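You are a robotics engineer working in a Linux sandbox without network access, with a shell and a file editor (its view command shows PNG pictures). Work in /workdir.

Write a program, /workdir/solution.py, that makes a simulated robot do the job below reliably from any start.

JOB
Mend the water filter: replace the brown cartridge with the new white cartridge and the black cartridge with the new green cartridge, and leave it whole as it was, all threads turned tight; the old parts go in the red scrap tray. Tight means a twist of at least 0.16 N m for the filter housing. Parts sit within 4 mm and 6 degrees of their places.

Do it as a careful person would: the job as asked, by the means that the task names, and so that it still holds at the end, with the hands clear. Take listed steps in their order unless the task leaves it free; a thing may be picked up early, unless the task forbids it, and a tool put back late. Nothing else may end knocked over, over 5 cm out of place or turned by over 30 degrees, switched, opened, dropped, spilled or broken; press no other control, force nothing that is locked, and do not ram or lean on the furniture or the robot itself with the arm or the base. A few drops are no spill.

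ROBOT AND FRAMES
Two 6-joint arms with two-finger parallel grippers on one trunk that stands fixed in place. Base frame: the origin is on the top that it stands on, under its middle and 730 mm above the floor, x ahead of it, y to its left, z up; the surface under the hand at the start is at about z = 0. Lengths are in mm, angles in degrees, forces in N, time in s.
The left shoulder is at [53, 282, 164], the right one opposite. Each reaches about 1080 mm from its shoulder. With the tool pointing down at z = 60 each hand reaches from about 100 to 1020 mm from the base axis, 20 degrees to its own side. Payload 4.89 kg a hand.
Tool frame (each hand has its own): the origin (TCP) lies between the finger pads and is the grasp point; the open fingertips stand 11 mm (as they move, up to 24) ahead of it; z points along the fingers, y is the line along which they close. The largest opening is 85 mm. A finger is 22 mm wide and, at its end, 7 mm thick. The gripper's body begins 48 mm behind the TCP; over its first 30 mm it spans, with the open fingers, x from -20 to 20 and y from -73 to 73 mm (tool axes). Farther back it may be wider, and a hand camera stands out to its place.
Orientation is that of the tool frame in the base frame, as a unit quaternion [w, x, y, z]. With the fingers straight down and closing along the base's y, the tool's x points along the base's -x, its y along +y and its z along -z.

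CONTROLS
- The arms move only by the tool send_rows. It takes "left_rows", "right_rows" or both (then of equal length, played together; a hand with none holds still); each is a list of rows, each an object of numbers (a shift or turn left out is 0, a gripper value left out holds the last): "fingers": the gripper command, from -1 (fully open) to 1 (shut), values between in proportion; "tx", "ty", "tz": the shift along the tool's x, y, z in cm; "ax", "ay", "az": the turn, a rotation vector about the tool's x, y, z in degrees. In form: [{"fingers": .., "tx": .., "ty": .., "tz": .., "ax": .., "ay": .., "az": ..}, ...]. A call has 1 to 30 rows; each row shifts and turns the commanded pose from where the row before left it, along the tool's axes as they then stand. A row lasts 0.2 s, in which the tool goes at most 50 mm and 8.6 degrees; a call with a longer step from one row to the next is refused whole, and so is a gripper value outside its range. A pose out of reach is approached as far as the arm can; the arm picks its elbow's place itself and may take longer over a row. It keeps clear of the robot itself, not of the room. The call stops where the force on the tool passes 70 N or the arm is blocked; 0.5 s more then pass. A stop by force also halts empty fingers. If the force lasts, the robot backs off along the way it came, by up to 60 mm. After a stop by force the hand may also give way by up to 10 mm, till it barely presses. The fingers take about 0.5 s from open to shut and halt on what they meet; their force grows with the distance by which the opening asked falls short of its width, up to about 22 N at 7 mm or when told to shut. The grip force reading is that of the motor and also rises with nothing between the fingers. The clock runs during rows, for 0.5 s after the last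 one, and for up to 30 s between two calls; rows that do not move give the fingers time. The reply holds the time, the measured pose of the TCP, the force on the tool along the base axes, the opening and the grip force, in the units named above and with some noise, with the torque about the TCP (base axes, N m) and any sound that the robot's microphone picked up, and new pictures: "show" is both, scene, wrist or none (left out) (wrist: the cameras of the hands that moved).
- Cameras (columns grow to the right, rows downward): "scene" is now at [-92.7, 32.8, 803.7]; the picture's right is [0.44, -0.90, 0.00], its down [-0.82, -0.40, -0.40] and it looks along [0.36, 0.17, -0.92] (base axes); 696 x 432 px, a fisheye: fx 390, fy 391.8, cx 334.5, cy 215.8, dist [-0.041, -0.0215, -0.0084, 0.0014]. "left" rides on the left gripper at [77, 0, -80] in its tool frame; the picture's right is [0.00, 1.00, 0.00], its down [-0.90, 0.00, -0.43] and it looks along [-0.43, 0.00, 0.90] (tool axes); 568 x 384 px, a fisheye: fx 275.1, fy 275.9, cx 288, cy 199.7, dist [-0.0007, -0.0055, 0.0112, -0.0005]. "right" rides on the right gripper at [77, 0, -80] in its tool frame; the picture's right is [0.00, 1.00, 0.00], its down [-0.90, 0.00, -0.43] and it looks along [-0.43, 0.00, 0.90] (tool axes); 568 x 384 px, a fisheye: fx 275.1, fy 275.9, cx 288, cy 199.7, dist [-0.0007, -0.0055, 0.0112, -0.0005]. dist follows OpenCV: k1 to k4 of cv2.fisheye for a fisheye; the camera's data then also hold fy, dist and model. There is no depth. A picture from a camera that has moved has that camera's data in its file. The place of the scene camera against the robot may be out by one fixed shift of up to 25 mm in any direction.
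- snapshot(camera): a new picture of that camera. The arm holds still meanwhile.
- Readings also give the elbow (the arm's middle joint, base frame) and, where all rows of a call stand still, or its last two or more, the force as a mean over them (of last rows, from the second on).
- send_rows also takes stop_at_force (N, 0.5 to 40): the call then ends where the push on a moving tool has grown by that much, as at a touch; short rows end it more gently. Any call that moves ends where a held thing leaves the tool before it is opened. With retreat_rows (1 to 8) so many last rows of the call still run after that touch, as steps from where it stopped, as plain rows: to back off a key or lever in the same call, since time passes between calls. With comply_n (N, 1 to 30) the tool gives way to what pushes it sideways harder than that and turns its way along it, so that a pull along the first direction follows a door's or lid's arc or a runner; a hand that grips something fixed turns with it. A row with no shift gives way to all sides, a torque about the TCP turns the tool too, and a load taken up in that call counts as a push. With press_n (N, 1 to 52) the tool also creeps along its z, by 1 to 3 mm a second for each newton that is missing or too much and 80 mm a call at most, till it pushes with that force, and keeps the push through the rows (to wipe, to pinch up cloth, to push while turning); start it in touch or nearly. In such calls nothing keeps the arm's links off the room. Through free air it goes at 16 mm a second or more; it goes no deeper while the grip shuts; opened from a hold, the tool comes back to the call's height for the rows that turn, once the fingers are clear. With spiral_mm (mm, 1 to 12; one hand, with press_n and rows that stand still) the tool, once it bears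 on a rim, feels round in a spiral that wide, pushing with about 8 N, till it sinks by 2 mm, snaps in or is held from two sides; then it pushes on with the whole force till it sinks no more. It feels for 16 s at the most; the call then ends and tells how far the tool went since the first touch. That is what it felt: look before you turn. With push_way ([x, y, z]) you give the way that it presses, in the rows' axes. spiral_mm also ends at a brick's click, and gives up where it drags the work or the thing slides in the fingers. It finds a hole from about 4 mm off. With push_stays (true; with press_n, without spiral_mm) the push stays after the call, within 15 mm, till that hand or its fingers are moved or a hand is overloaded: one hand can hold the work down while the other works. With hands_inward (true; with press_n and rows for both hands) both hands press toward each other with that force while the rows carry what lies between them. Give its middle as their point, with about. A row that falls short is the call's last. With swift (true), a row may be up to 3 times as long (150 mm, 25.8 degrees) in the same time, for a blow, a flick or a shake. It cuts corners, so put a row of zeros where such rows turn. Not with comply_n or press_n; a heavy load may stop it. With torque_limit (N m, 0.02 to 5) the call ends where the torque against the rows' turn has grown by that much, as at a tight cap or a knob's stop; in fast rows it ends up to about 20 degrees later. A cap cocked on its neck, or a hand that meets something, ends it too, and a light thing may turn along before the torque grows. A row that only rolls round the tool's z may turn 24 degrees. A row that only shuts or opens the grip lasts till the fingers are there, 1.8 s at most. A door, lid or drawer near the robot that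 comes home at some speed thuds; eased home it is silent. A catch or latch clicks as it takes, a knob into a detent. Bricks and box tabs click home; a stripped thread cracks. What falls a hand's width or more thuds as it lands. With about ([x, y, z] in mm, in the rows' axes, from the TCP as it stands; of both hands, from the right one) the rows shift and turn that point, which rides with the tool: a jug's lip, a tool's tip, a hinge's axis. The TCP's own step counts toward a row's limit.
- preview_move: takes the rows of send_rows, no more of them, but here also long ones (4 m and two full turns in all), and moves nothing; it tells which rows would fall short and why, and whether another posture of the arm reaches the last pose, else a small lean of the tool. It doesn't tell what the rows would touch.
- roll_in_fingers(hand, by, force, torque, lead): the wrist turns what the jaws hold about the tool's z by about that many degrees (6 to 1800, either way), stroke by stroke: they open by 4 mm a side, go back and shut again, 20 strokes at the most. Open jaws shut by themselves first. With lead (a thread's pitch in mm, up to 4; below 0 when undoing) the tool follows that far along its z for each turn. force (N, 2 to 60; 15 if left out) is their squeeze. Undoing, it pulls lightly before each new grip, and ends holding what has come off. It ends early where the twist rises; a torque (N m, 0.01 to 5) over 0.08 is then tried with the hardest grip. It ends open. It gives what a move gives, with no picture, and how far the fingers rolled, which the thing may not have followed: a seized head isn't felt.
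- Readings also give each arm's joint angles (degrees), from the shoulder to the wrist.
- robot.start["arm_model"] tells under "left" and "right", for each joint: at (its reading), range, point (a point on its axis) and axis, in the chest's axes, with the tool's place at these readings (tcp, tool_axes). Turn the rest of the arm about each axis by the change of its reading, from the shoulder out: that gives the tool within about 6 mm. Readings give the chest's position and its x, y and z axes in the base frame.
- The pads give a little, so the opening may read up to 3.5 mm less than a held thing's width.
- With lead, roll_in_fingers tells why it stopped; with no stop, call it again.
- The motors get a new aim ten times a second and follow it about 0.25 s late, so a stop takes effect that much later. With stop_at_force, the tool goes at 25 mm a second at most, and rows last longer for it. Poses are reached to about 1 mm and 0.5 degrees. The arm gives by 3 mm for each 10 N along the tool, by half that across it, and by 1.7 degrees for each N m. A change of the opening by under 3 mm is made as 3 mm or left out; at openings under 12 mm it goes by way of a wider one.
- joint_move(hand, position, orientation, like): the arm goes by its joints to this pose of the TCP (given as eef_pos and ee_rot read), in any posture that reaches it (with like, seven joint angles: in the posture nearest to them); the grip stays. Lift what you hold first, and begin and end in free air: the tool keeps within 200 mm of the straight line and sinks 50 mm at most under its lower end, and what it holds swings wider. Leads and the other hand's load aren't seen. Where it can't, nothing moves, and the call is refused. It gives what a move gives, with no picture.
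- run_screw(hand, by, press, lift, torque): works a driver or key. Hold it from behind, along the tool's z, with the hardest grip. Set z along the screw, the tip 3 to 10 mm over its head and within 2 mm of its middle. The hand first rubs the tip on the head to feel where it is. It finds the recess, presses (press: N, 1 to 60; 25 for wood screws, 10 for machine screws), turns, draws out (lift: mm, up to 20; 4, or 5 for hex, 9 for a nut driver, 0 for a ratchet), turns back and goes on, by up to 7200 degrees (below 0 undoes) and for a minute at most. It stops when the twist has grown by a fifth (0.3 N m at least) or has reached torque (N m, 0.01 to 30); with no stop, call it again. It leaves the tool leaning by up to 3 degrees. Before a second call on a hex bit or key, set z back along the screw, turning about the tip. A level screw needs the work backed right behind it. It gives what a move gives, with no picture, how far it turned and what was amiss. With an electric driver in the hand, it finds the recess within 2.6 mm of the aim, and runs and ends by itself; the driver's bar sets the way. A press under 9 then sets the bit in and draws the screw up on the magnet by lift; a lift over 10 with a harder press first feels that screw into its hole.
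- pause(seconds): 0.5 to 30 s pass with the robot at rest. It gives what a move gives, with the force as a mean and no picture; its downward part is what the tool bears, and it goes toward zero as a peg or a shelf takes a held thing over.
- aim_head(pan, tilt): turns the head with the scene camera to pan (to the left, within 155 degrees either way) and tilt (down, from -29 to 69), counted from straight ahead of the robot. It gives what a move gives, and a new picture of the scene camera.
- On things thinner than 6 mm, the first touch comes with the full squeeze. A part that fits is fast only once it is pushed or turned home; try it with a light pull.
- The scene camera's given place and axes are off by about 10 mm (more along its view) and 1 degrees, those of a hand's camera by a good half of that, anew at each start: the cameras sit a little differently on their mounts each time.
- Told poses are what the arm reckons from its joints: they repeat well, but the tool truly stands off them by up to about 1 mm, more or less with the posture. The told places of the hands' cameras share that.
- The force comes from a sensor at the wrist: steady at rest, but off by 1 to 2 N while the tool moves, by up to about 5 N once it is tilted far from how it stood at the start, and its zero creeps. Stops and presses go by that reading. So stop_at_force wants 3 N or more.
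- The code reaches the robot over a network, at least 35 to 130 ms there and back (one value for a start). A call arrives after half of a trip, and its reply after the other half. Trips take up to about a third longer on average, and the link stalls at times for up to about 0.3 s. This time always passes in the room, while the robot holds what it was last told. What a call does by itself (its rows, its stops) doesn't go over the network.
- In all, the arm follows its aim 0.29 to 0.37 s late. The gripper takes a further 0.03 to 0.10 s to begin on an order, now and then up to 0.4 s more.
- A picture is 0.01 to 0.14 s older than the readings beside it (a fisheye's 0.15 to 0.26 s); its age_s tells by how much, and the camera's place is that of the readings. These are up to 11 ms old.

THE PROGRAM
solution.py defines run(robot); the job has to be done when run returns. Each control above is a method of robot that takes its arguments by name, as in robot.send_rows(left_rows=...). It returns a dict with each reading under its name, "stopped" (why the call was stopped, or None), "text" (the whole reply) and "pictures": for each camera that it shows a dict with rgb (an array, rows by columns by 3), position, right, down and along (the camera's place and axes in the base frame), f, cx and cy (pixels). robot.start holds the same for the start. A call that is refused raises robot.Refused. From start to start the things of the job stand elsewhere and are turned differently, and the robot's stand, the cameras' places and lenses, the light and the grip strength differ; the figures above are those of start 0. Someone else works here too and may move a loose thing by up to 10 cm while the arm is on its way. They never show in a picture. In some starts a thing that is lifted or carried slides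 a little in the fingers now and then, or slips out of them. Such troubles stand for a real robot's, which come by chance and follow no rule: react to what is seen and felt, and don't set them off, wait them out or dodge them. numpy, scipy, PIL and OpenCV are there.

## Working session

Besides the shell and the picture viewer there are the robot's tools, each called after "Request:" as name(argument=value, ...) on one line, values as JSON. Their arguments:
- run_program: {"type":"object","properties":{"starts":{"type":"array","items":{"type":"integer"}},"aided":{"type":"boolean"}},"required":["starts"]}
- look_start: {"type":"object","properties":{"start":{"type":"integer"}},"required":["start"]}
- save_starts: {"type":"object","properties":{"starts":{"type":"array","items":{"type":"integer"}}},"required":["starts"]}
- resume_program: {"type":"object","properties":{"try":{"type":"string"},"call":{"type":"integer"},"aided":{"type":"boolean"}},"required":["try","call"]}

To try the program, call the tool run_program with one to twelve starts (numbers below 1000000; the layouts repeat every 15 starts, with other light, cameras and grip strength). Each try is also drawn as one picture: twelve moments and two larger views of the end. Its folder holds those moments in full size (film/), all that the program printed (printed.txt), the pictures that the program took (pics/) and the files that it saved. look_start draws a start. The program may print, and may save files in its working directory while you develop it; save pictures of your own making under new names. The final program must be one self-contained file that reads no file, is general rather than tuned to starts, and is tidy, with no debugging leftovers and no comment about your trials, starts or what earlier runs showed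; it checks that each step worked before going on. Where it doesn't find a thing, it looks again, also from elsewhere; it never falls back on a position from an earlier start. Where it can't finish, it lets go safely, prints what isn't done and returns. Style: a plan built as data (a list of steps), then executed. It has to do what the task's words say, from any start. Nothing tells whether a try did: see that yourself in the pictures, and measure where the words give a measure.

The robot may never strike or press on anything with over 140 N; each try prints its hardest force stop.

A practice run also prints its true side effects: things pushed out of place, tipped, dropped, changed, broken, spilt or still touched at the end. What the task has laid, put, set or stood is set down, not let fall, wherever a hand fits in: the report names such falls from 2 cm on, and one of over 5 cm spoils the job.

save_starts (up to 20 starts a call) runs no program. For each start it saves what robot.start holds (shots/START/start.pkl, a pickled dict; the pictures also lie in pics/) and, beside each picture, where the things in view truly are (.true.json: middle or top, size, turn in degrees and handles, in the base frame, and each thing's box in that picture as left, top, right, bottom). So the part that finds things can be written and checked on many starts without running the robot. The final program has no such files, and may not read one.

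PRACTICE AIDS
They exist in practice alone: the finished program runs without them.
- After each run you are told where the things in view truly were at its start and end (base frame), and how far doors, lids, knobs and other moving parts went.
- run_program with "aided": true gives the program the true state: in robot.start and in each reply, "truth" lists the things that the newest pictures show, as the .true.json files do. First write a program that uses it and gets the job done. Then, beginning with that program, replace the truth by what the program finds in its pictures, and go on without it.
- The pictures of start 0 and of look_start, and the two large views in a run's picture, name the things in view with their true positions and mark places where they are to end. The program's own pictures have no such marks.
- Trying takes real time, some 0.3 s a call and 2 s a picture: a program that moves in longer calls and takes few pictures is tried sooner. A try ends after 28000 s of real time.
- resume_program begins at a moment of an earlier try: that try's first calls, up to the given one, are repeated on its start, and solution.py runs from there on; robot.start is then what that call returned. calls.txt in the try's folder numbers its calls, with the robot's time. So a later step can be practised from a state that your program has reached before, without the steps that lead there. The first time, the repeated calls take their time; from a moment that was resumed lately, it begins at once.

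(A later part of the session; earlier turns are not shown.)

```bash
cd /workdir && grep -E "^mount" runs/011_start*/log.txt | cut -c1-420; sed -n '/fit the white/,$p' runs/011_start1/log.txt | cut -c1-200 | head -48
```

```text
runs/011_start0/log.txt:mount [0.83, 4.61, -0.4, -0.02, -0.19, 0.26, -0.34] {'brown': 0, 'black': 1} [('board', array([476. ,  55.4,   0. ])), ('leaflet', array([192.9, 131.9,   0. ])), ('scrap tray', array([477.4, 370.1,  12. ])), ('filter', array([475.3,  35.2,  12. ])), ('housing 1', array([474.7, -54.8, 111. ])), ('housing 2', array([475.3,  35.2, 111. ])), ('housing 3', array([476. , 125.2, 111. ])), ('brown car
runs/011_start1/log.txt:mount [-2.82, -2.94, -6.38, -0.16, 0.17, 0.52, -0.37] {'brown': 0, 'black': 1} [('board', array([475.5,  53.2,   0. ])), ('leaflet', array([197.6, -86. ,   0. ])), ('scrap tray', array([476.1, 368.3,  12. ])), ('filter', array([475.5,  34.1,  12. ])), ('housing 1', array([475.2, -55.9, 111. ])), ('housing 2', array([475.5,  34.1, 111. ])), ('housing 3', array([475.8, 124.1, 111. ])), ('brown c
===== fit the white cartridge t 146.2 cpu 10
BRING white cartridge function
  FIND
  best_grasp white cartridge Goal -> ([ 509.8 -182.5   91.    90.     0. ], 38) cpu 0.1
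  APPROACH white cartridge [ 509.8 -182.5   91.    90.     0. ] 38
    > t147.4 1  [ 433.6  356.1  150.  -195.1   14.5] F [ 0.4  0.5 -0.7] T -0.010 w 58.0  
    TRAVEL [ 509.8 -182.5  146.    90.     0. ]
      > t152.4 21  [ 511.1 -182.9  144.1 -269.7   -0.2] F [ 0.1  0.2 -0.1] T 0.020 w 58.0  
    > t153.4 picture [ 510.9 -182.7  144.2 -269.7   -0.1]
    confirm white cartridge True n150 s0.81 [ 510.  -182.2   59.5] d [0.2 0.3 0. ] err [-0.  -1.2 -0.5] tilt 0 lean 0.0 rise -36.0
    > t160.1 10 {'stop_at_force': 4.0} [ 509.6 -181.9   91.3 -269.7   -0.1] F [-0.2  0.   0. ] T 0.020 w 58.0  
    > t161.2 picture [ 509.5 -181.9   91.3 -269.7   -0.1]
    confirm white cartridge True n137 s0.63 [ 510.  -181.5   59.5] d [0.  0.7 0. ] err [-0.  -0.5 -0.5] tilt 0 lean 0.0 rise -36.0
  GRIP white cartridge 38
    > t166.0 1  [ 510.  -181.9   91.2 -269.7   -0.2] F [0.9 0.6 1.8] T 0.030 w 38.0  
  LIFT white cartridge
    > t167.4 4  [ 510.3 -181.5  115.7 -269.7   -0.1] F [ 0.   0.  -0.7] T 0.010 w 38.0  
    > t168.5 picture [ 510.3 -181.5  115.5 -269.7   -0.1]
    track_held white cartridge True n112 s0.76 [ 510.  -183.7   87.4] d [-0.2 -2.6  3.6] err [-0.  -2.7  3.4] tilt 0 lean 1.4 rise -36.0
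  SET_DOWN white cartridge Goal
    TRAVEL [475.2 -54.3 164.6  90.    1.1]
      > t173.2 19  [ 475.1  -54.5  164.4 -269.8    0.7] F [-0.2 -0.1 -0.9] T 0.020 w 38.0  
    > t174.3 picture [ 474.9  -54.6  164.4 -269.8    0.7]
    track_held white cartridge True n24 s0.72 [474.9 -56.1 136.3] d [ 0.2  1.1 -0. ] err [-0.1 -1.1  3.3] tilt 1 lean 1.9 rise -36.0
    track filter True n76 s0.67 [474.4  32.5  12. ] d [ 0.  -0.3  0. ] err [-0.8 -2.5] tilt 0 yaw 90.0 yaw 0.3
    > t178.4 12 {'stop_at_force': 4.0} [ 475.2  -55.1  128.4 -269.8    2.3] F [ 0.1  0.5 -0.6] T 0.030 w 38.0  
    > t180.1 11 {'stop_at_force': 4.0} [ 474.9  -55.1  127.3 -269.8    2.3] F [ 0.2 -0.1  0.3] T 0.040 w 38.0 stopped in row 5 : touch 
    > t181.8 5  [ 475.   -55.1  164.7 -269.8    2.3] F [-0.1  0.2 -1.3] T 0.020 w 38.0  
  !! set_down Setback the white cartridge did not go right down
  BACK_OFF
  FIND
  SET_DOWN white cartridge Goal
    TRAVEL [475.2 -55.1 164.5  90.    2.6]
      > t183.1 3  [ 475.   -55.1  164.5 -269.8    2.3] F [ 0.   0.1 -1.6] T 0.020 w 38.0  
    > t184.1 picture [ 475.   -55.1  164.5 -269.8    2.3]
    track_held white cartridge True n23 s0.71 [474.5 -56.8 136.6] d [-0.4  0.5  0.2] err [ 0.5 -0.8  3.6] tilt 0 lean 2.5 rise -36.0
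    track filter True n71 s0.70 [475.3  32.7  12. ] d [0.9 0.2 0. ] err [ 0.4 -2.3] tilt 0 yaw 90.0 yaw -0.3
    > t187.8 12 {'stop_at_force': 4.0} [ 474.9  -54.1  140.2 -269.8    4.2] F [-0.4  0.6 -1.4] T 0.000 w 38.0 stopped in row 10 : touch 
    > t189.1 3  [ 474.8  -55.1  164.4 -269.8    4.5] F [ 0.2 -0.2 -1.6] T -0.010 w 38.0  
  !! set_down Setback the white cartridge did not go right down
  BACK_OFF
  FIND
  SET_DOWN white cartridge Goal
    TRAVEL [475.3 -54.4 164.3  90.    4.8]
      > t190.4 3  [ 474.7  -55.   164.9 -269.8    4.5] F [ 0.2  0.  -1.1] T 0.010 w 38.0  
    > t191.5 picture [ 474.7  -55.   164.9 -269.8    4.5]
    track_held white cartridge True n25 s0.63 [474.7 -56.9 136.7] d [ 0.5  1.  -0.4] err [ 0.7 -0.9  3.7] tilt 1 lean 2.1 rise -36.0
    track filter True n67 s0.71 [475.   32.7  12. ] d [-0.3 -0.   0. ] err [ 0.  -2.3] tilt 0 yaw 90.0 yaw 0.0
```

```bash
cd /workdir && wc -l src/*.py dev/*.py && cat src/a_model.py
```

```text
   411 src/a_model.py
   199 src/b_vision.py
   236 src/c_scene.py
   135 src/d_arm.py
   423 src/e_job.py
    73 dev/base.py
    72 dev/debug.py
    11 dev/ed.py
     9 dev/layouts.py
     7 dev/load.py
    86 dev/measure.py
    14 dev/mont.py
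    26 dev/ov.py
    18 dev/ov2.py
  1404 dev/sol.py
     9 dev/t1.py
    14 dev/t_plan.py
    13 dev/t_safe.py
    27 dev/t_vis.py
    26 dev/vis.py
  3213 total
"""Replace two cartridges of a three-stage water filter.

The right hand does the work and finds everything with its own camera, which it first
calibrates on the filter. Lengths are in mm, angles in degrees, forces in N.
A pose of the hand is (x, y, z, yaw, pitch); at yaw = pitch = 0 the fingers point down and
close along y, and a positive pitch brings the camera above the fingers.
"""
import collections
import contextlib
import copy
import itertools

import cv2
import numpy as np
from numpy.linalg import inv, norm
from scipy.ndimage import map_coordinates
from scipy.spatial.transform import Rotation

# ---------------------------------------------------------------------------------------------
# Geometry
# ---------------------------------------------------------------------------------------------

UP = np.array([0.0, 0.0, 1.0])


def unit(vectors):
    return vectors / (norm(vectors, axis=-1, keepdims=True) + 1e-9)


def heading(radians):
    return np.stack([np.cos(radians), np.sin(radians), 0 * radians], -1)


def bearing(vector):
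    return np.degrees(np.arctan2(vector[1], vector[0]))


def spread(half, spacing):
    """Middles, from -1 to 1, of the stretches about this long that make up twice the half."""
    count = int(round(2 * half / spacing))
    return (np.arange(count) + 0.5) * 2 / max(count, 1) - 1


def rigid(shift=(0, 0, 0), turn=(0, 0, 0)):
    """The frame with this origin and this rotation vector."""
    frame = np.eye(4)
    frame[:3, :3] = cv2.Rodrigues(np.radians(np.array(turn, float)))[0]
    frame[:3, 3] = shift
    return frame


def carried(frame, points):
    """Points of a frame, given in its parent's axes."""
    return np.asarray(points, float) @ frame[:3, :3].T + frame[:3, 3]


def along(foot, axis):
    """A frame at the foot whose z is the axis."""
    swing = np.cross(UP, axis)
    return rigid(foot, unit(swing) * np.degrees(np.arctan2(norm(swing), axis[2])))


def tool_frame(poses):
    """The tool's frame at one pose or at each of an array of poses."""
    poses = np.asarray(poses, float)
    yaw, pitch = np.radians(poses[..., 3]), np.radians(poses[..., 4])
    cy, sy, cp, sp = np.cos(yaw), np.sin(yaw), np.cos(pitch), np.sin(pitch)
    frame = np.zeros(poses.shape[:-1] + (4, 4))
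    frame[..., :3, 0] = np.stack([-cy * cp, -sy * cp, sp], -1)
    frame[..., :3, 1] = np.stack([-sy, cy, 0 * cy], -1)
    frame[..., :3, 2] = np.stack([-cy * sp, -sy * sp, -cp], -1)
    frame[..., :3, 3] = poses[..., :3]
    frame[..., 3, 3] = 1
    return frame


def raised(pose, by):
    return np.asarray(pose, float) + [0, 0, by, 0, 0]


class Shape:
    """A convex part of a body. Its methods work in its own frame, at its middle.

    The outline of a part with a tint is looked for in pictures. A part that is not solid is
    only a mark: it neither hides anything nor stands in the way.
    """

    def __init__(self, low, high, tint=None, solid=True, frame=np.eye(4)):
        low, high = np.array(low, float), np.array(high, float)
        self.half = (high - low) / 2
        self.frame = frame @ rigid((low + high) / 2)
        self.tint, self.solid = tint, solid

    def distance(self, points):
        excess = self.excess(points)
        return norm(np.maximum(excess, 0), axis=-1) + np.minimum(excess.max(-1), 0)

    def hit(self, eye, rays):
        """How far each ray runs from the eye before it meets the part."""
        rays = np.where(abs(rays) < 1e-9, 1e-9, rays)
        ends = np.stack([(-self.half - eye) / rays, (self.half - eye) / rays])
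        enter, leave = self.narrow(eye, rays, ends.min(0).max(-1), ends.max(0).min(-1))
        return np.where((enter < leave) & (leave > 0), enter, np.inf)

    def moved(self, frame):
        twin = copy.copy(self)
        twin.frame = frame @ self.frame
        return twin

    def probes(self):
        """A few points inside the part, in its body's frame."""
        return carried(self.frame, 0.6 * self.half * np.vstack([np.eye(3), -np.eye(3)]))

    def outline(self, eyes, spacing):
        """For each eye: points on the edges, their outward side, and which lie on the silhouette."""
        rim, normals = (np.tile(array, (2, 1)) for array in self.rim(spacing))
        ends = np.repeat([1, -1], len(rim) // 2)
        points = rim + np.outer(ends, UP) * self.half
        sights = eyes[:, None] - points
        to_side, to_end = np.sum(sights * normals, -1), sights[..., 2] * ends
        outwards = abs(to_end)[..., None] * normals + (abs(to_side) * ends)[..., None] * UP
        return np.broadcast_to(points, sights.shape), unit(outwards), to_side * to_end < 0


class Slab(Shape):
    """A box between two corners."""

    def excess(self, points):
        return abs(points) - self.half

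    def narrow(self, eye, rays, enter, leave):
        return enter, leave

    def rim(self, spacing):
        found = []
        for normal in np.array([[1, 0, 0], [0, 1, 0], [-1, 0, 0], [0, -1, 0]]):
            run = np.cross(UP, normal) * self.half
            found += [(normal * self.half + k * run, normal) for k in spread(norm(run), spacing)]
        return np.array(found).transpose(1, 0, 2)


class Drum(Shape):
    """A cylinder along z."""

    def __init__(self, radius, low, high, tint=None, solid=True, y=0):
        super().__init__((-radius, y - radius, low), (radius, y + radius, high), tint, solid)

    def excess(self, points):
        across = np.hypot(points[..., 0], points[..., 1])
        return np.stack([across - self.half[0], abs(points[..., 2]) - self.half[2]], -1)

    def narrow(self, eye, rays, enter, leave):
        slope = np.sum(rays[:, :2] ** 2, 1)
        middle = -(rays[:, :2] @ eye[:2]) / slope
        chord = np.sqrt(np.maximum(middle ** 2 - (eye[:2] @ eye[:2] - self.half[0] ** 2) / slope, 0))
        return np.maximum(enter, middle - chord), np.minimum(leave, middle + chord)

    def rim(self, spacing):
        normals = heading(np.pi * spread(np.pi * self.half[0], spacing))
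        return self.half[0] * normals, normals

    def outline(self, eyes, spacing):
        radius, offset = self.half[0], norm(eyes[:, :2], axis=1, keepdims=True)
        levels = np.repeat(spread(self.half[2], spacing), 2)
        sides = np.resize([1, -1], len(levels))
        normals = heading(np.arctan2(eyes[:, 1:2], eyes[:, :1])
                          + sides * np.arccos(radius / np.maximum(offset, radius)))
        flanks = (radius * normals + np.outer(levels, UP) * self.half, normals,
                  np.broadcast_to(offset > 1.5 * radius, normals.shape[:2]))
        return [np.concatenate(pair, 1) for pair in zip(super().outline(eyes, spacing), flanks)]


class Body:
    """A thing made of parts. Its frame lies at its foot and is None until it is found."""

    centre = (0, 0, 0)

    def __init__(self, name, parts, frame=None):
        self.name, self.parts, self.frame = name, parts, frame
        self.lost = frame is None

    def at(self, *point):
        return carried(self.frame, point)

    @property
    def middle(self):
        return self.at(*self.centre)

    def tinted(self):
        return [part for part in self.parts if part.tint]

    def solids(self):
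        return [(part, inv(self.frame @ part.frame)) for part in self.parts if part.solid]

    def distance(self, points):
        return np.min([part.distance(carried(back, points)) for part, back in self.solids()], 0)


class Piece(Body):
    """A round thing that the hand carries. Socket is the one that it sits on, if any."""

    def __init__(self, name, parts, radius, length):
        super().__init__(name, parts)
        self.radius, self.length = radius, length
        self.centre = (0, 0, length / 2)
        self.socket, self.rise = None, 0.0

    @property
    def axis(self):
        return self.frame[:3, 2]

    @property
    def lean(self):
        return np.degrees(np.arccos(min(self.axis[2], 1)))

    def depth(self, axis):
        """How far the lowest point lies under the middle when the axis points this way."""
        rise = np.minimum(abs(axis[..., 2]), 1)
        return self.length / 2 * rise + self.radius * np.sqrt(1 - rise ** 2)

    def balls(self):
        """Middles and radii of balls that stand for the piece in tests for clearance."""
        radius, length = self.radius, self.length
        core = [(0, 0, z, radius) for z in np.linspace(radius, length - radius, 4)]
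        rims = [(r * np.cos(a), r * np.sin(a), z, 4) for z in (4, length - 4)
                for r, count in ((radius - 3, 10), (radius / 2, 4))
                for a in np.linspace(0, 2 * np.pi, count, endpoint=False)]
        return np.array(core + rims)


# ---------------------------------------------------------------------------------------------
# The shapes of the things
# ---------------------------------------------------------------------------------------------

BOARD_TOP = 12.0                  # thickness of the board that everything stands on
BOARD_HALF = (160, 430)
TRAY_HALF = (100, 75)
TRAY_FLOOR = 4.0
SOCKETS = (-90.0, 0.0, 90.0)      # along the filter's y
DECK = 36.0                       # top of the filter's base, over the board
SPIGOT = 21.0                     # height of a socket's spigot over the deck
THREAD = 8.0                      # how far a housing rises till it is free
LEAD = 4.0                        # and how far in one turn
KNOB_GRIP = 132.5                 # the TCP's height over a housing's foot when it holds the knob
KNOB_WIDTH = 43.0
CARTRIDGE_LENGTH = 95.0


def board():
    x, y = BOARD_HALF
    return Body("board", [Slab((-x, -y, BOARD_TOP - 1), (x, y, BOARD_TOP), "grey"),
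                          Slab((-x - 6, -y, 0), (-x + 8, y, 20))])


def tray():
    x, y = TRAY_HALF
    walls = [Slab((s * (x - 2) - 2, -y, 0), (s * (x - 2) + 2, y, 35)) for s in (-1, 1)]
    walls += [Slab((-x, s * (y - 2) - 2, 0), (x, s * (y - 2) + 2, 35)) for s in (-1, 1)]
    return Body("scrap tray", [Slab((-x - 0.5, -y - 0.5, 8), (x + 0.5, y + 0.5, 35.5), "red", solid=False),
                               Slab((-x, -y, 0), (x, y, TRAY_FLOOR))] + walls)


def leaflet():
    panel = Slab((-306, -210, -3), (0, 210, 0), "white", frame=rigid((96, 0, 0), (0, 60, 0)))
    props = [Slab((0, y - 2, 0), (40, y + 2, 215), frame=rigid((-82, 0, 0), (0, 11, 0)))
             for y in (-126, 126)]
    return Body("leaflet", [panel] + props)


def filter_base():
    parts = [Slab((-48, -144, 0), (48, 182, DECK), "white"),
             Slab((-30, 138, DECK), (6, 206, 128)),
             Slab((-22, -163, 10), (-8, -145, 26))]
    for y in SOCKETS:
        parts += [Drum(24.5, DECK, DECK + 13, y=y), Drum(5.5, DECK, DECK + SPIGOT, y=y)]
    return Body("filter", parts)


def seal(socket):
    """The rubber ring that shows at a socket without a housing."""
    return Drum(27, DECK, DECK + 1, "dark", solid=False, y=SOCKETS[socket])


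def housing(name):
    parts = [Drum(29.4, 1.3, 16, "blue"), Drum(28, 16, 103), Drum(28.6, 103, 107.4, "blue"),
             Drum(20.8, 107.4, 126, "blue")]
    return Piece(name, parts, 29, 126)


def cartridge(colour):
    parts = [Drum(19, 0, 11, colour), Drum(18.25, 11, 84, colour), Drum(19, 84, 95, colour)]
    parts += [Drum(8.6, z, z + 0.2, "dark", solid=False) for z in (-0.3, 95.1)]
    return Piece(colour + " cartridge", parts, 19, CARTRIDGE_LENGTH)


def fingertip(opening):
    """How far the fingertips stand ahead of the TCP."""
    return np.sqrt(57 ** 2 - (opening / 2 - 5) ** 2) - 32


def gripper(opening, frame):
    """The gripper as its own camera sees it."""
    gap, tip = opening / 2, fingertip(opening)
    parts = [Slab((-22, -45, -80), (22, 45, -46))]
    for side in (rigid(), rigid(turn=(0, 0, 180))):
        parts += [Slab((-12, gap - 0.5, tip - 40), (12, gap + 9, tip + 1), frame=side),
                  Slab((-11, gap + 5, tip - 55), (11, gap + 17, tip - 14), frame=side),
                  Slab((-21, gap - 4, -80), (21, gap + 36, tip - 40), frame=side)]
    return Body("gripper", parts, frame)


# ---------------------------------------------------------------------------------------------
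# The arm's reach and room
# ---------------------------------------------------------------------------------------------

SHOULDER = np.array([60.0, -420.0, 164.0])    # of the right arm, on its first axis
UPPER_ARM, FOREARM = 425.0, 392.0
WRIST_SIDE, WRIST_LINK, WRIST_TO_TCP = 134.0, 100.0, 242.0
ROLL_RANGE = 165.0


def swing_for(wrist):
    """The right arm's first joint angle, in radians, that brings the wrist here."""
    offset = wrist[..., :2] - SHOULDER[:2]
    side = np.arcsin(WRIST_SIDE / np.maximum(norm(offset, axis=-1), WRIST_SIDE))
    return np.arctan2(offset[..., 1], offset[..., 0]) - side


def arm_balls(poses):
    """For each pose: whether the arm reaches it, and balls (x, y, z, radius) that cover its links."""
    frames = tool_frame(poses)
    pointing = frames[:, :3, 2]
    wrist = frames[:, :3, 3] - WRIST_TO_TCP * pointing
    swing = swing_for(wrist)
    ahead = np.stack([np.cos(swing), np.sin(swing), 0 * swing], 1)
    inward = np.cross(UP, ahead)
    link = np.cross(pointing, inward)
    knee = wrist - WRIST_LINK * unit(link)
    forward, rise = np.sum((knee - SHOULDER) * ahead, 1), knee[:, 2] - SHOULDER[2]
    span = np.hypot(forward, rise)
    bend = (UPPER_ARM ** 2 + span ** 2 - FOREARM ** 2) / (2 * UPPER_ARM * span)
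    slope = np.arctan2(rise, forward) + np.arccos(np.clip(bend, -1, 1))
    upper = np.cos(slope)[:, None] * ahead + np.sin(slope)[:, None] * UP
    roll = np.degrees(np.arctan2(np.sum(link * frames[:, :3, 1], 1), -np.sum(link * frames[:, :3, 0], 1)))
    roll += 360 * np.round((np.degrees(swing) - poses[:, 3] - roll) / 360)
    reached = (span > 230) & (span < 795) & (norm(link, axis=1) > 0.5) & (abs(roll) < ROLL_RANGE)
    shoulder, elbow = SHOULDER + 138 * inward, SHOULDER + UPPER_ARM * upper
    chain = [(shoulder + k * inward, 61) for k in (-60, -20, 20)]
    chain += [(shoulder + k * upper, 52) for k in range(50, 400, 25)]
    chain += [(elbow + k * inward, 58) for k in (10, 80, 150)]
    chain += [(elbow + k * (knee - WRIST_SIDE * inward - elbow), 45) for k in np.linspace(0.15, 1, 7)]
    chain += [(knee - k * inward, 45) for k in (0, 50, 100)]
    chain += [(knee + k * unit(link), 45) for k in (-25, 50, 125)]
    chain += [(wrist + k * pointing, 45) for k in (-20, 40, 75)]
    return reached, np.stack([np.c_[place, np.full(len(poses), size)] for place, size in chain], 1)


def hand_balls(opening):
    """Balls (x, y, z, radius) in the tool's frame that cover the gripper and its camera."""
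    gap, tip = opening / 2, fingertip(opening)
    balls = [(0, 0, -70, 24), (0, 0, -105, 42), (0, 0, -135, 44), (77, 0, -88, 24), (48, 0, -100, 22)]
    for side in (-1, 1):
        balls += [(x, side * (gap + 3.5), tip - z, 4.5) for x in (-7.5, 0, 7.5) for z in (3.5, 13)]
        balls += [(0, side * (gap + 6), tip - 27, 12), (0, side * (gap + 16), tip - 47, 17),
                  (0, side * (gap / 2 + 30), -52, 22), (0, side * 48, -74, 23), (0, side * 24, -70, 23)]
    return np.array(balls, float)


def clearances(poses, hand, bodies):
    """The gap between the robot and each body (rows) at each pose; negative where out of reach."""
    poses = np.atleast_2d(poses)
    reached, arm = arm_balls(poses)
    frames = tool_frame(poses)
    places = np.einsum("nij,kj->nki", frames[:, :3, :3], hand[:, :3]) + frames[:, None, :3, 3]
    places = np.concatenate([places, arm[..., :3]], 1)
    radii = np.r_[hand[:, 3], arm[0, :, 3]]
    gaps = [(body.distance(places) - radii).min(1) for body in bodies]
    gaps.append((places[..., 2] - radii).min(1))
    return np.where(reached, gaps, -100.0)


def crowding(gaps, least=2.0):
    """A cost for poses that leave little room, infinite where they leave less than the least."""
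    cost = np.sum(np.maximum(25 - gaps, 0) ** 2, 0) / 10
    return np.where(gaps.min(0) < least, np.inf, cost)


def between(start, end, step, turn):
    """Poses from start to end, the start left out, at most step mm and turn degrees apart."""
    change = np.asarray(end, float) - start
    count = int(np.ceil(max(norm(change[:3]) / step, norm(change[3:]) / turn, 1)))
    return start + change * np.arange(1, count + 1)[:, None] / count


def route(start, end, hand, bodies):
    """The corners of the lowest clear way up, across and down; None if there is none."""
    at_ends = clearances([start, end], hand, bodies).min(1)
    wanted = np.where(at_ends < 1, 8, np.clip(at_ends - 1, 1, 14))
    best, best_gap = None, 2.0
    for height in min(start[2], end[2]) + np.arange(0, 300, 15):
        first, last = raised(start, max(height - start[2], 0)), raised(end, max(height - end[2], 0))
        for bow in (0, -70, -140):
            middle = (first + last) / 2 + [bow, 0, 0, 0, 0]
            poses = np.vstack([first, between(first, middle, 10, 8), between(middle, last, 10, 8)])
            gaps = clearances(poses, hand, bodies).min(1)
            corners = [first, middle, last, end] if bow else [first, last, end]
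            if np.all(gaps >= wanted):
                return corners
            if gaps.min() > best_gap:
                best, best_gap = corners, gaps.min()
    return best
```

```bash
cd /workdir && cat src/b_vision.py
```

```text
# ---------------------------------------------------------------------------------------------
# Seeing
# ---------------------------------------------------------------------------------------------

# The mix of red, green and blue in which a tint stands out; its hue, saturation and brightness.
TINTS = {
    "blue": ((-0.5, -0.5, 1.0), (190, 250), (0.22, 1.0), (25, 256)),
    "green": ((-0.5, 1.0, -0.5), (95, 175), (0.3, 1.0), (25, 256)),
    "red": ((1.0, -0.5, -0.5), (-25, 20), (0.45, 1.0), (35, 256)),
    "brown": ((0.0, 1.0, -1.0), (15, 60), (0.2, 1.0), (45, 256)),
    "white": ((0.3, 0.4, 0.3), (0, 360), (0.0, 0.33), (95, 256)),
    "grey": ((0.0, 0.0, 1.0), (0, 360), (0.0, 0.4), (55, 256)),
    "black": ((-1.0, 0.0, 0.0), (0, 360), (0.0, 1.0), (0, 105)),
    "dark": ((-0.3, -0.4, -0.3), (0, 360), (0.0, 1.0), (0, 190)),
}
FIELD_OF_VIEW = np.radians(58)    # from the camera's axis
MOUNT_SPREAD = (7, 7, 14, 0.7, 0.7, 0.7, 0.5)


class View:
    """A picture of the hand's camera.

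    The mount, shared by all views, corrects the camera's told place: a shift, a turn, and the
    pixels by which edges appear farther out than they are.
    """

    def __init__(self, picture, hand, mount):
        self.lens, self.hand, self.mount = picture, hand, mount
        self.told = rigid(picture["position"])
        axes = np.array([picture["right"], picture["down"], picture["along"]]).T
        self.told[:3, :3] = Rotation.from_matrix(axes).as_matrix()
        self.rgb = cv2.GaussianBlur(np.float32(picture["rgb"]), (0, 0), 0.7)
        self.layers = {}

    @property
    def frame(self):
        return self.told @ rigid(self.mount[:3], self.mount[3:6])

    @property
    def eye(self):
        return self.frame[:3, 3]

    def layer(self, tint):
        """Two pictures in one: how strong the tint's mix is, and whether the colour fits it."""
        if tint not in self.layers:
            mix, hues, saturations, values = TINTS[tint]
            hue, saturation, value = cv2.split(cv2.cvtColor(self.rgb, cv2.COLOR_RGB2HSV))
            fits = (((hue - hues[0]) % 360 <= hues[1] - hues[0])
                    & (saturations[0] <= saturation) & (saturation <= saturations[1])
                    & (values[0] <= value) & (value <= values[1]))
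            self.layers[tint] = np.dstack([self.rgb @ np.float32(mix), np.float32(fits)])
        return self.layers[tint]

    def read(self, layer, points):
        """The layer's values where the points appear, and which of them are in the picture."""
        x, y, z = np.moveaxis(carried(inv(self.frame), points), -1, 0)
        off_axis = np.hypot(x, y) + 1e-9
        angle = np.arctan2(off_axis, z)
        scale = angle * np.polyval([*self.lens["dist"][::-1], 1], angle ** 2) / off_axis
        columns = self.lens["cx"] + self.lens["f"] * scale * x
        rows = self.lens["cy"] + self.lens["fy"] * scale * y
        height, width = layer.shape[:2]
        inside = ((angle < FIELD_OF_VIEW) & (columns > 2) & (columns < width - 3)
                  & (rows > 2) & (rows < height - 3))
        values = [map_coordinates(plane, [rows, columns], order=1) for plane in cv2.split(layer)]
        return np.array(values), inside

    def hidden(self, points, bodies, tints=None):
        """Which points lie behind one of the bodies, or, with their tints, merge with one."""
        eye = self.eye
        covered = np.zeros(len(points), bool)
        for body in bodies:
            for part, back in body.solids():
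                run = part.hit(carried(back, eye), (points - eye) @ back[:3, :3].T)
                covered |= run < (0.99 if tints is None else np.where(tints == part.tint, np.inf, 0.99))
        return covered


class Outline:
    """The points of a body's silhouette that a view should show, and the edges found near them."""

    def __init__(self, view, body, others, reach):
        self.view = view
        eye, focus = view.eye, view.lens["f"]
        spacing = max(2.5, 3 * norm(body.middle - eye) / focus)
        found = []
        for part in body.tinted():
            frame = body.frame @ part.frame
            points, outwards, shown = part.outline(carried(inv(frame), [eye]),
                                                   max(spacing, part.half.max() / 20))
            points, outwards = carried(frame, points[shown]), outwards[shown] @ frame[:3, :3].T
            pixels = outwards * norm(points - eye, axis=1, keepdims=True) / focus
            found.append((points, pixels, *self.find_edges(part.tint, points, pixels, reach),
                          np.full(len(points), part.tint)))
        points, pixels, offsets, inside, tints = map(np.concatenate, zip(*found))
        bare = ~view.hidden(points + 2 * pixels, [body], tints)
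        clear = (bare & inside & ~view.hidden(points + 2 * pixels, [view.hand] + others, tints)
                 & ~view.hidden(points - 2 * pixels, [view.hand] + others))
        self.expected, self.share_in_view = int(clear.sum()), clear.sum() / max(bare.sum(), 1)
        clear &= np.isfinite(offsets)
        camera = inv(view.frame)
        self.points = carried(inv(body.frame), points[clear])
        self.edges = carried(camera, (points + offsets[:, None] * pixels)[clear])
        self.slopes = (pixels / np.sum(pixels ** 2, 1, keepdims=True))[clear] @ camera[:3, :3].T

    def find_edges(self, tint, points, pixels, reach):
        """How many pixels out from each point the tint ends: NaN where it does not within reach."""
        places = np.arange(-reach - 3, reach + 1.1, 0.5)
        lines = points[:, None] + places[:, None] * pixels[:, None]
        (mix, fits), inside = self.view.read(self.view.layer(tint), lines)
        fall = mix[:, 3:-2] - mix[:, 5:]
        before, here, after = fall[:, :-2], fall[:, 1:-1], fall[:, 2:]
        places = places[5:-2]
        peaks = (here >= before) & (here > after) & (here > 3) & (np.maximum(fits[:, :-7], fits[:, 2:-5]) > 0.5)
        strength = np.where(peaks & inside[:, 7:], here * (1 - 0.6 * (places / (reach + 1)) ** 2), 0)
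        best = np.arange(len(points)), strength.argmax(1)
        bend = np.minimum(before[best] - 2 * here[best] + after[best], -1e-6)
        offsets = places[best[1]] + 0.25 * (before[best] - after[best]) / bend
        return np.where(strength[best] > 0, offsets, np.nan), inside[:, len(places) // 2 + 6]

    def misfit(self, frame):
        """For the body at this frame: its points, the pixels per mm there, and their errors."""
        camera = self.view.frame
        points, slopes = carried(frame, self.points), self.slopes @ camera[:3, :3].T
        errors = np.sum((points - carried(camera, self.edges)) * slopes, 1) + self.view.mount[6]
        return points, slopes, errors

    def support(self, frame):
        """The share of the silhouette that the picture bears out."""
        return np.sum(abs(self.misfit(frame)[2]) < 1.3) / (self.expected + 5)


def adjust(body, outlines, spreads, tolerance, mount_spreads=(0,) * 7, axes=np.eye(3)):
    """Move the body, and the camera on its mount, till the outlines lie on their edges.

    The spreads tell how far it may plausibly shift along the axes and turn about them.
    """
    spreads = np.r_[spreads, mount_spreads]
    total = np.zeros(13)
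    for _ in range(6):
        pivot = body.middle
        rows, errors = [], []
        for outline in outlines:
            points, slopes, error = outline.misfit(body.frame)
            camera = outline.view.frame
            rows.append(np.c_[slopes @ axes, np.radians(np.cross(points - pivot, slopes)) @ axes,
                              -slopes @ camera[:3, :3],
                              -np.radians(np.cross(points - camera[:3, 3], slopes)) @ camera[:3, :3],
                              np.ones(len(points))] * spreads)
            errors.append(error)
        rows, errors = np.vstack(rows), np.concatenate(errors)
        weighted = rows.T / (1 + (errors / tolerance) ** 2) / (2 * tolerance) ** 2
        step = -np.linalg.solve(weighted @ rows + np.eye(13), weighted @ errors + total)
        total += step
        step *= spreads
        body.frame = rigid(pivot + axes @ step[:3], axes @ step[3:6]) @ rigid(-pivot) @ body.frame
        outlines[0].view.mount += step[6:]


def fit(view, body, others, spreads, reaches=(8, 4, 2.5), axes=np.eye(3)):
    """Draw the body onto the edges near it; returns its last outline."""
    for reach in reaches:
        outline = Outline(view, body, others, reach)
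        adjust(body, [outline], spreads, reach / 4, axes=axes)
    return outline


def likely_frames(view, body, frames, others, margin, count=4):
    """Those of the frames at which the body's silhouette best parts its tints from the rest."""
    def placed(points):
        return points @ frames[:, :3, :3].transpose(0, 2, 1) + frames[:, None, :3, 3]

    parts = sorted(body.tinted(), key=lambda part: -part.half.prod())
    fitting = view.read(view.layer(parts[0].tint), placed(parts[0].probes()))[0][1].mean(1)
    frames = frames[fitting >= 0.6 * fitting.max()]
    if isinstance(body, Piece):
        middles = placed(np.array([body.centre]))[:, 0]
        free = [other.distance(middles) > body.radius - 4 for other in others]
        frames = frames[np.all(free + [~view.hidden(middles, [view.hand] + others)], 0)]
    gains, weights = np.zeros(len(frames)), np.full(len(frames), 5)
    for part in parts:
        eyes = np.einsum("nji,nj->ni", frames[:, :3, :3], view.eye - frames[:, :3, 3])
        points, outwards, shown = part.outline(carried(inv(part.frame), eyes), 2.5 * margin)
        layer = view.layer(part.tint)
        (inner, fits), _ = view.read(layer, placed(carried(part.frame, points - margin * outwards)))
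        (outer, _), inside = view.read(layer, placed(carried(part.frame, points + margin * outwards)))
        gains = gains + np.sum(np.tanh((inner - outer) / 30) * fits * (shown & inside), 1)
        weights = weights + np.sum(shown, 1)
        order = np.argsort(-gains / weights)[:3000]
        frames, gains, weights = frames[order], gains[order], weights[order]
    frames, best = frames[gains / weights > 0.1], []
    while len(frames) and len(best) < count:
        best.append(frames[0])
        middles = placed(np.array([body.centre]))[:, 0]
        frames = frames[(norm(middles - middles[0], axis=1) > 5 * margin)
                        | (np.sum(frames[:, :3, :3] * frames[0, :3, :3], (1, 2)) < 2.5)]
    return best
```

```bash
cd /workdir && cat src/c_scene.py
```

```text
# ---------------------------------------------------------------------------------------------
# What is known of the table
# ---------------------------------------------------------------------------------------------

RESTING = (12, 12, 0, 0, 0, 4)    # how a thing that rests may differ from where it is thought to be
ROUGHLY = (12, 12, 8, 1, 1, 4)    # and how it may seem to, before the camera is calibrated
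BORNE_OUT = 0.5                   # the share of its silhouette that shows a thing to be there
ENOUGH = 25                       # points of a silhouette that must be in view to tell


# Where a piece may be stood: on what, at which spots of it and at what cost, and on which socket.
Goal = collections.namedtuple("Goal", "support spots costs socket")


def grid(xs, ys, step, turns):
    """Frames on a grid between these limits, with each of the turns (rotation matrices)."""
    places = np.stack(np.meshgrid(np.arange(*xs, step), np.arange(*ys, step)), -1).reshape(-1, 2)
    frames = np.tile(np.eye(4), (len(turns), len(places), 1, 1))
    frames[:, :, :3, :3] = np.array(turns)[:, None]
    frames[:, :, :2, 3] = places
    return frames.reshape(-1, 4, 4)


def yaws(low, high, step):
    return [rigid(turn=(0, 0, yaw))[:3, :3] for yaw in np.arange(low, high + 1, step)]


class Scene:
    """The things and their places, kept up to date from the pictures."""

    def __init__(self):
        self.mount, self.spreads = np.zeros(7), ROUGHLY
        self.board, self.leaflet, self.tray, self.filter = board(), leaflet(), tray(), filter_base()
        self.housings = [housing(f"housing {k + 1}") for k in range(len(SOCKETS))]
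        self.cartridges = {}
        for socket, piece in enumerate(self.housings):
            piece.socket = socket

    @property
    def pieces(self):
        return self.housings + list(self.cartridges.values())

    def known(self, without=()):
        things = [self.board, self.leaflet, self.tray, self.filter] + self.pieces
        return [thing for thing in things if thing.frame is not None and thing not in without]

    def seated(self):
        return [piece for piece in self.pieces if piece.socket is not None]

    def socket_frame(self, socket, rise=0.0):
        return rigid((0, SOCKETS[socket], DECK + rise))

    def seat(self, piece, socket, rise=0.0):
        piece.socket, piece.rise = socket, rise
        piece.frame, piece.lost = self.filter.frame @ self.socket_frame(socket, rise), False

    def seat_rise(self, piece):
        """How far over the deck the piece's foot rests when it is put on a socket."""
        return THREAD if piece in self.housings else 0.0

    def notice_socket(self, piece):
        foot = carried(inv(self.filter.frame), piece.at(0, 0, 0))
        near = [k for k, y in enumerate(SOCKETS) if np.hypot(foot[0], foot[1] - y) < 6]
        piece.socket = near[0] if near and piece.lean < 6 else None
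        piece.rise = foot[2] - DECK

    def move(self, thing, frame):
        thing.frame, thing.lost = frame, False
        for piece in self.seated() if thing is self.filter else ():
            self.seat(piece, piece.socket, piece.rise)

    def stand_in(self, thing):
        """A copy of the thing to try places with, the filter's with its housings; and all else."""
        body, members = copy.copy(thing), [thing]
        if thing is self.filter:
            for socket, piece in enumerate(self.housings):
                if piece.socket is None:
                    body.parts = body.parts + [seal(socket)]
                else:
                    members.append(piece)
                    body.parts = body.parts + [part.moved(self.socket_frame(socket, piece.rise))
                                               for part in piece.parts]
        return body, self.known(members)

    def ground(self, places):
        """The height of what lies under each place."""
        heights = np.zeros(len(places))
        for thing, top in ((self.board, BOARD_TOP), (self.tray, BOARD_TOP + TRAY_FLOOR)):
            if thing.frame is not None:
                heights[thing.distance(np.c_[places[:, :2], np.full(len(places), top - 0.5)]) < 0] = top
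        return heights

    def resting_frames(self, thing):
        """Sets of the frames that the thing may rest at, each with the grid's step."""
        if thing is self.board:
            yield grid((380, 580), (-200, 200), 12, yaws(-20, 20, 2)), 12
        elif thing is self.leaflet:
            yield grid((100, 300), (-320, 320), 12, yaws(-21, 21, 3)), 12
        elif isinstance(thing, Piece):
            yield self.filter.frame @ np.array([self.socket_frame(k, self.seat_rise(thing))
                                                for k in range(len(SOCKETS))]), 6
            lying = heading(np.radians(np.arange(0, 360 if thing in self.housings else 180, 15)))
            for axes, step in (([UP], 6), (lying, 10)):
                frames = grid((230, 760), (-650, 650), step, [along((0, 0, 0), axis)[:3, :3] for axis in axes])
                frames[:, 2, 3] = self.ground(frames[:, :3, 3]) + thing.depth(frames[:, :3, 2])
                yield frames @ rigid((0, 0, -thing.length / 2)), 6
        else:
            turns = yaws(-40, 40, 5) if thing is self.filter else yaws(-90, 90, 10)
            yield rigid((0, 0, BOARD_TOP)) @ grid((330, 630), (-500, 520), 10, turns), 8

    def search(self, view, thing):
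        """Look for the thing all over the view; tells whether it was found."""
        body, others = self.stand_in(thing)
        for frames, margin in self.resting_frames(thing):
            found = []
            for body.frame in likely_frames(view, body, frames, others, margin):
                outline = fit(view, body, others, self.spreads, (10, 6, 4, 2.5))
                support = outline.support(body.frame)
                whole = support * outline.share_in_view if isinstance(thing, Piece) else support
                if outline.expected >= ENOUGH and whole > BORNE_OUT:
                    found.append((support * outline.expected, body.frame))
            if found:
                self.move(thing, max(found, key=lambda pair: pair[0])[1])
                if isinstance(thing, Piece):
                    self.notice_socket(thing)
                return True
        return False

    def track(self, view, thing, dead_band=0.0):
        """Refine the thing's place. Tells whether it is there, or None if the view can't tell."""
        body, others = self.stand_in(thing)
        if Outline(view, body, others, 1).expected < ENOUGH:
            return None
        if fit(view, body, others, self.spreads).support(body.frame) < BORNE_OUT:
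            return False
        if norm(body.middle - thing.middle) >= dead_band:
            self.move(thing, body.frame)
        return True

    def calibrate(self, views):
        """Find the camera's true place on the hand from views of the filter from several sides."""
        body, others = self.stand_in(self.filter)
        outlines = []
        for view in views:
            near = self.filter.frame @ grid((-36, 37), (-36, 37), 4, yaws(0, 0, 1))
            for body.frame in likely_frames(view, body, near, others, 5, count=1):
                outlines.append(fit(view, body, others, ROUGHLY, (10, 6, 3)))
        x, y, _ = self.filter.middle
        body.frame = rigid((x, y, BOARD_TOP), UP * bearing(self.filter.frame[:3, 0]))
        for tolerance in (8, 2, 1, 0.6):
            adjust(body, outlines, RESTING, tolerance, MOUNT_SPREAD)
            outlines = [Outline(view, body, others, 3) for view in views] if tolerance < 8 else outlines
        self.move(self.filter, body.frame)
        self.spreads = RESTING
        return min(outline.support(body.frame) for outline in outlines) > BORNE_OUT

    def colours_inside(self, views):
        """For each housing, the colour of its cartridge where the glass reflects little."""
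        colours = []
        for piece in self.housings:
            core = carried(piece.frame, list(itertools.product((-7, 0, 7), (-7, 0, 7), range(30, 91, 6))))
            screens = self.known([piece]) + [Body("cap", piece.tinted(), piece.frame)]
            samples = []
            for view in views:
                rgb, inside = view.read(view.rgb, core)
                slanted = unit(view.eye - core)[:, 2] < np.cos(np.radians(28))
                samples.append(rgb.T[inside & slanted & ~view.hidden(core, [view.hand] + screens)])
            colours.append(np.median(np.vstack(samples), 0))
        return np.array(colours)

    def missing(self):
        return [thing for thing in [self.filter, self.leaflet, self.tray, self.board] + self.pieces
                if thing.lost]

    def review(self, view, held):
        """Follow up whatever the view shows to have been moved."""
        loose = [piece for piece in self.pieces if piece.socket is None and piece is not held]
        for thing in [self.filter, self.tray, self.leaflet] + loose:
            if thing.frame is not None and self.track(view, thing, dead_band=8) is False:
                self.search(view, thing)

    def confirm(self, view, piece):
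        """Measure the piece by itself; tells whether it is there."""
        if piece.socket is not None:
            self.track(view, self.filter)
        body, others = self.stand_in(piece)
        spreads = self.spreads if piece.socket is None else (3, 3, 4, 0, 0, 0)
        if fit(view, body, others, spreads).support(body.frame) < BORNE_OUT:
            piece.lost, piece.socket = True, None
            return False
        self.move(piece, body.frame)
        self.notice_socket(piece)
        return True

    def track_held(self, view, piece, tool):
        """Measure how the piece sits between the fingers; tells whether it shows there."""
        body, others = self.stand_in(piece)
        outline = fit(view, body, others, (5, 1, 5, 0.5, 5, 0.5), (16, 8, 4, 2.5), tool[:3, :3])
        if outline.support(body.frame) < BORNE_OUT:
            return False
        self.move(piece, body.frame)
        return True

    def sheathed(self, piece, socket):
        """How far the piece must rise from the socket to come clear of what is inside it."""
        if socket is None:
            return 0
        return CARTRIDGE_LENGTH - THREAD if piece in self.housings else SPIGOT

    def free_spots(self, piece, support, half, height, step, near):
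        """A goal made of the spots on the support that leave the piece the most room."""
        reach = np.array(half) - piece.radius - 14
        spots = np.array([(x, y, height) for x in reach[0] * np.linspace(-1, 1, 1 + int(2 * reach[0] / step))
                          for y in reach[1] * np.linspace(-1, 1, 1 + int(2 * reach[1] / step))])
        places = carried(support.frame, spots)
        gaps = np.min([thing.distance(places + UP * z) for z in (20, 60, 110)
                       for thing in self.known([piece, support, self.board])], 0) - piece.radius
        edge = (reach - abs(spots[:, :2])).min(1)
        costs = (np.maximum(70 - gaps, 0) ** 2 / 60 + np.maximum(25 - edge, 0) / 5
                 + norm(places[:, :2] - near[:2], axis=1) / 25)
        best = [k for k in np.argsort(costs)[:24] if gaps[k] > 10]
        if not best:
            raise Unfinished(f"there is no free spot for the {piece.name}")
        return Goal(support, spots[best], costs[best], None)

    def on_board(self, piece):
        return self.free_spots(piece, self.board, np.array(BOARD_HALF) - 20, BOARD_TOP, 25, piece.middle)

    def in_tray(self, piece):
        return self.free_spots(piece, self.tray, TRAY_HALF, TRAY_FLOOR, 25, piece.middle)

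    def on_socket(self, piece, socket):
        spot = (0, SOCKETS[socket], DECK + self.seat_rise(piece))
        return Goal(self.filter, np.array([spot]), np.zeros(1), socket)
```

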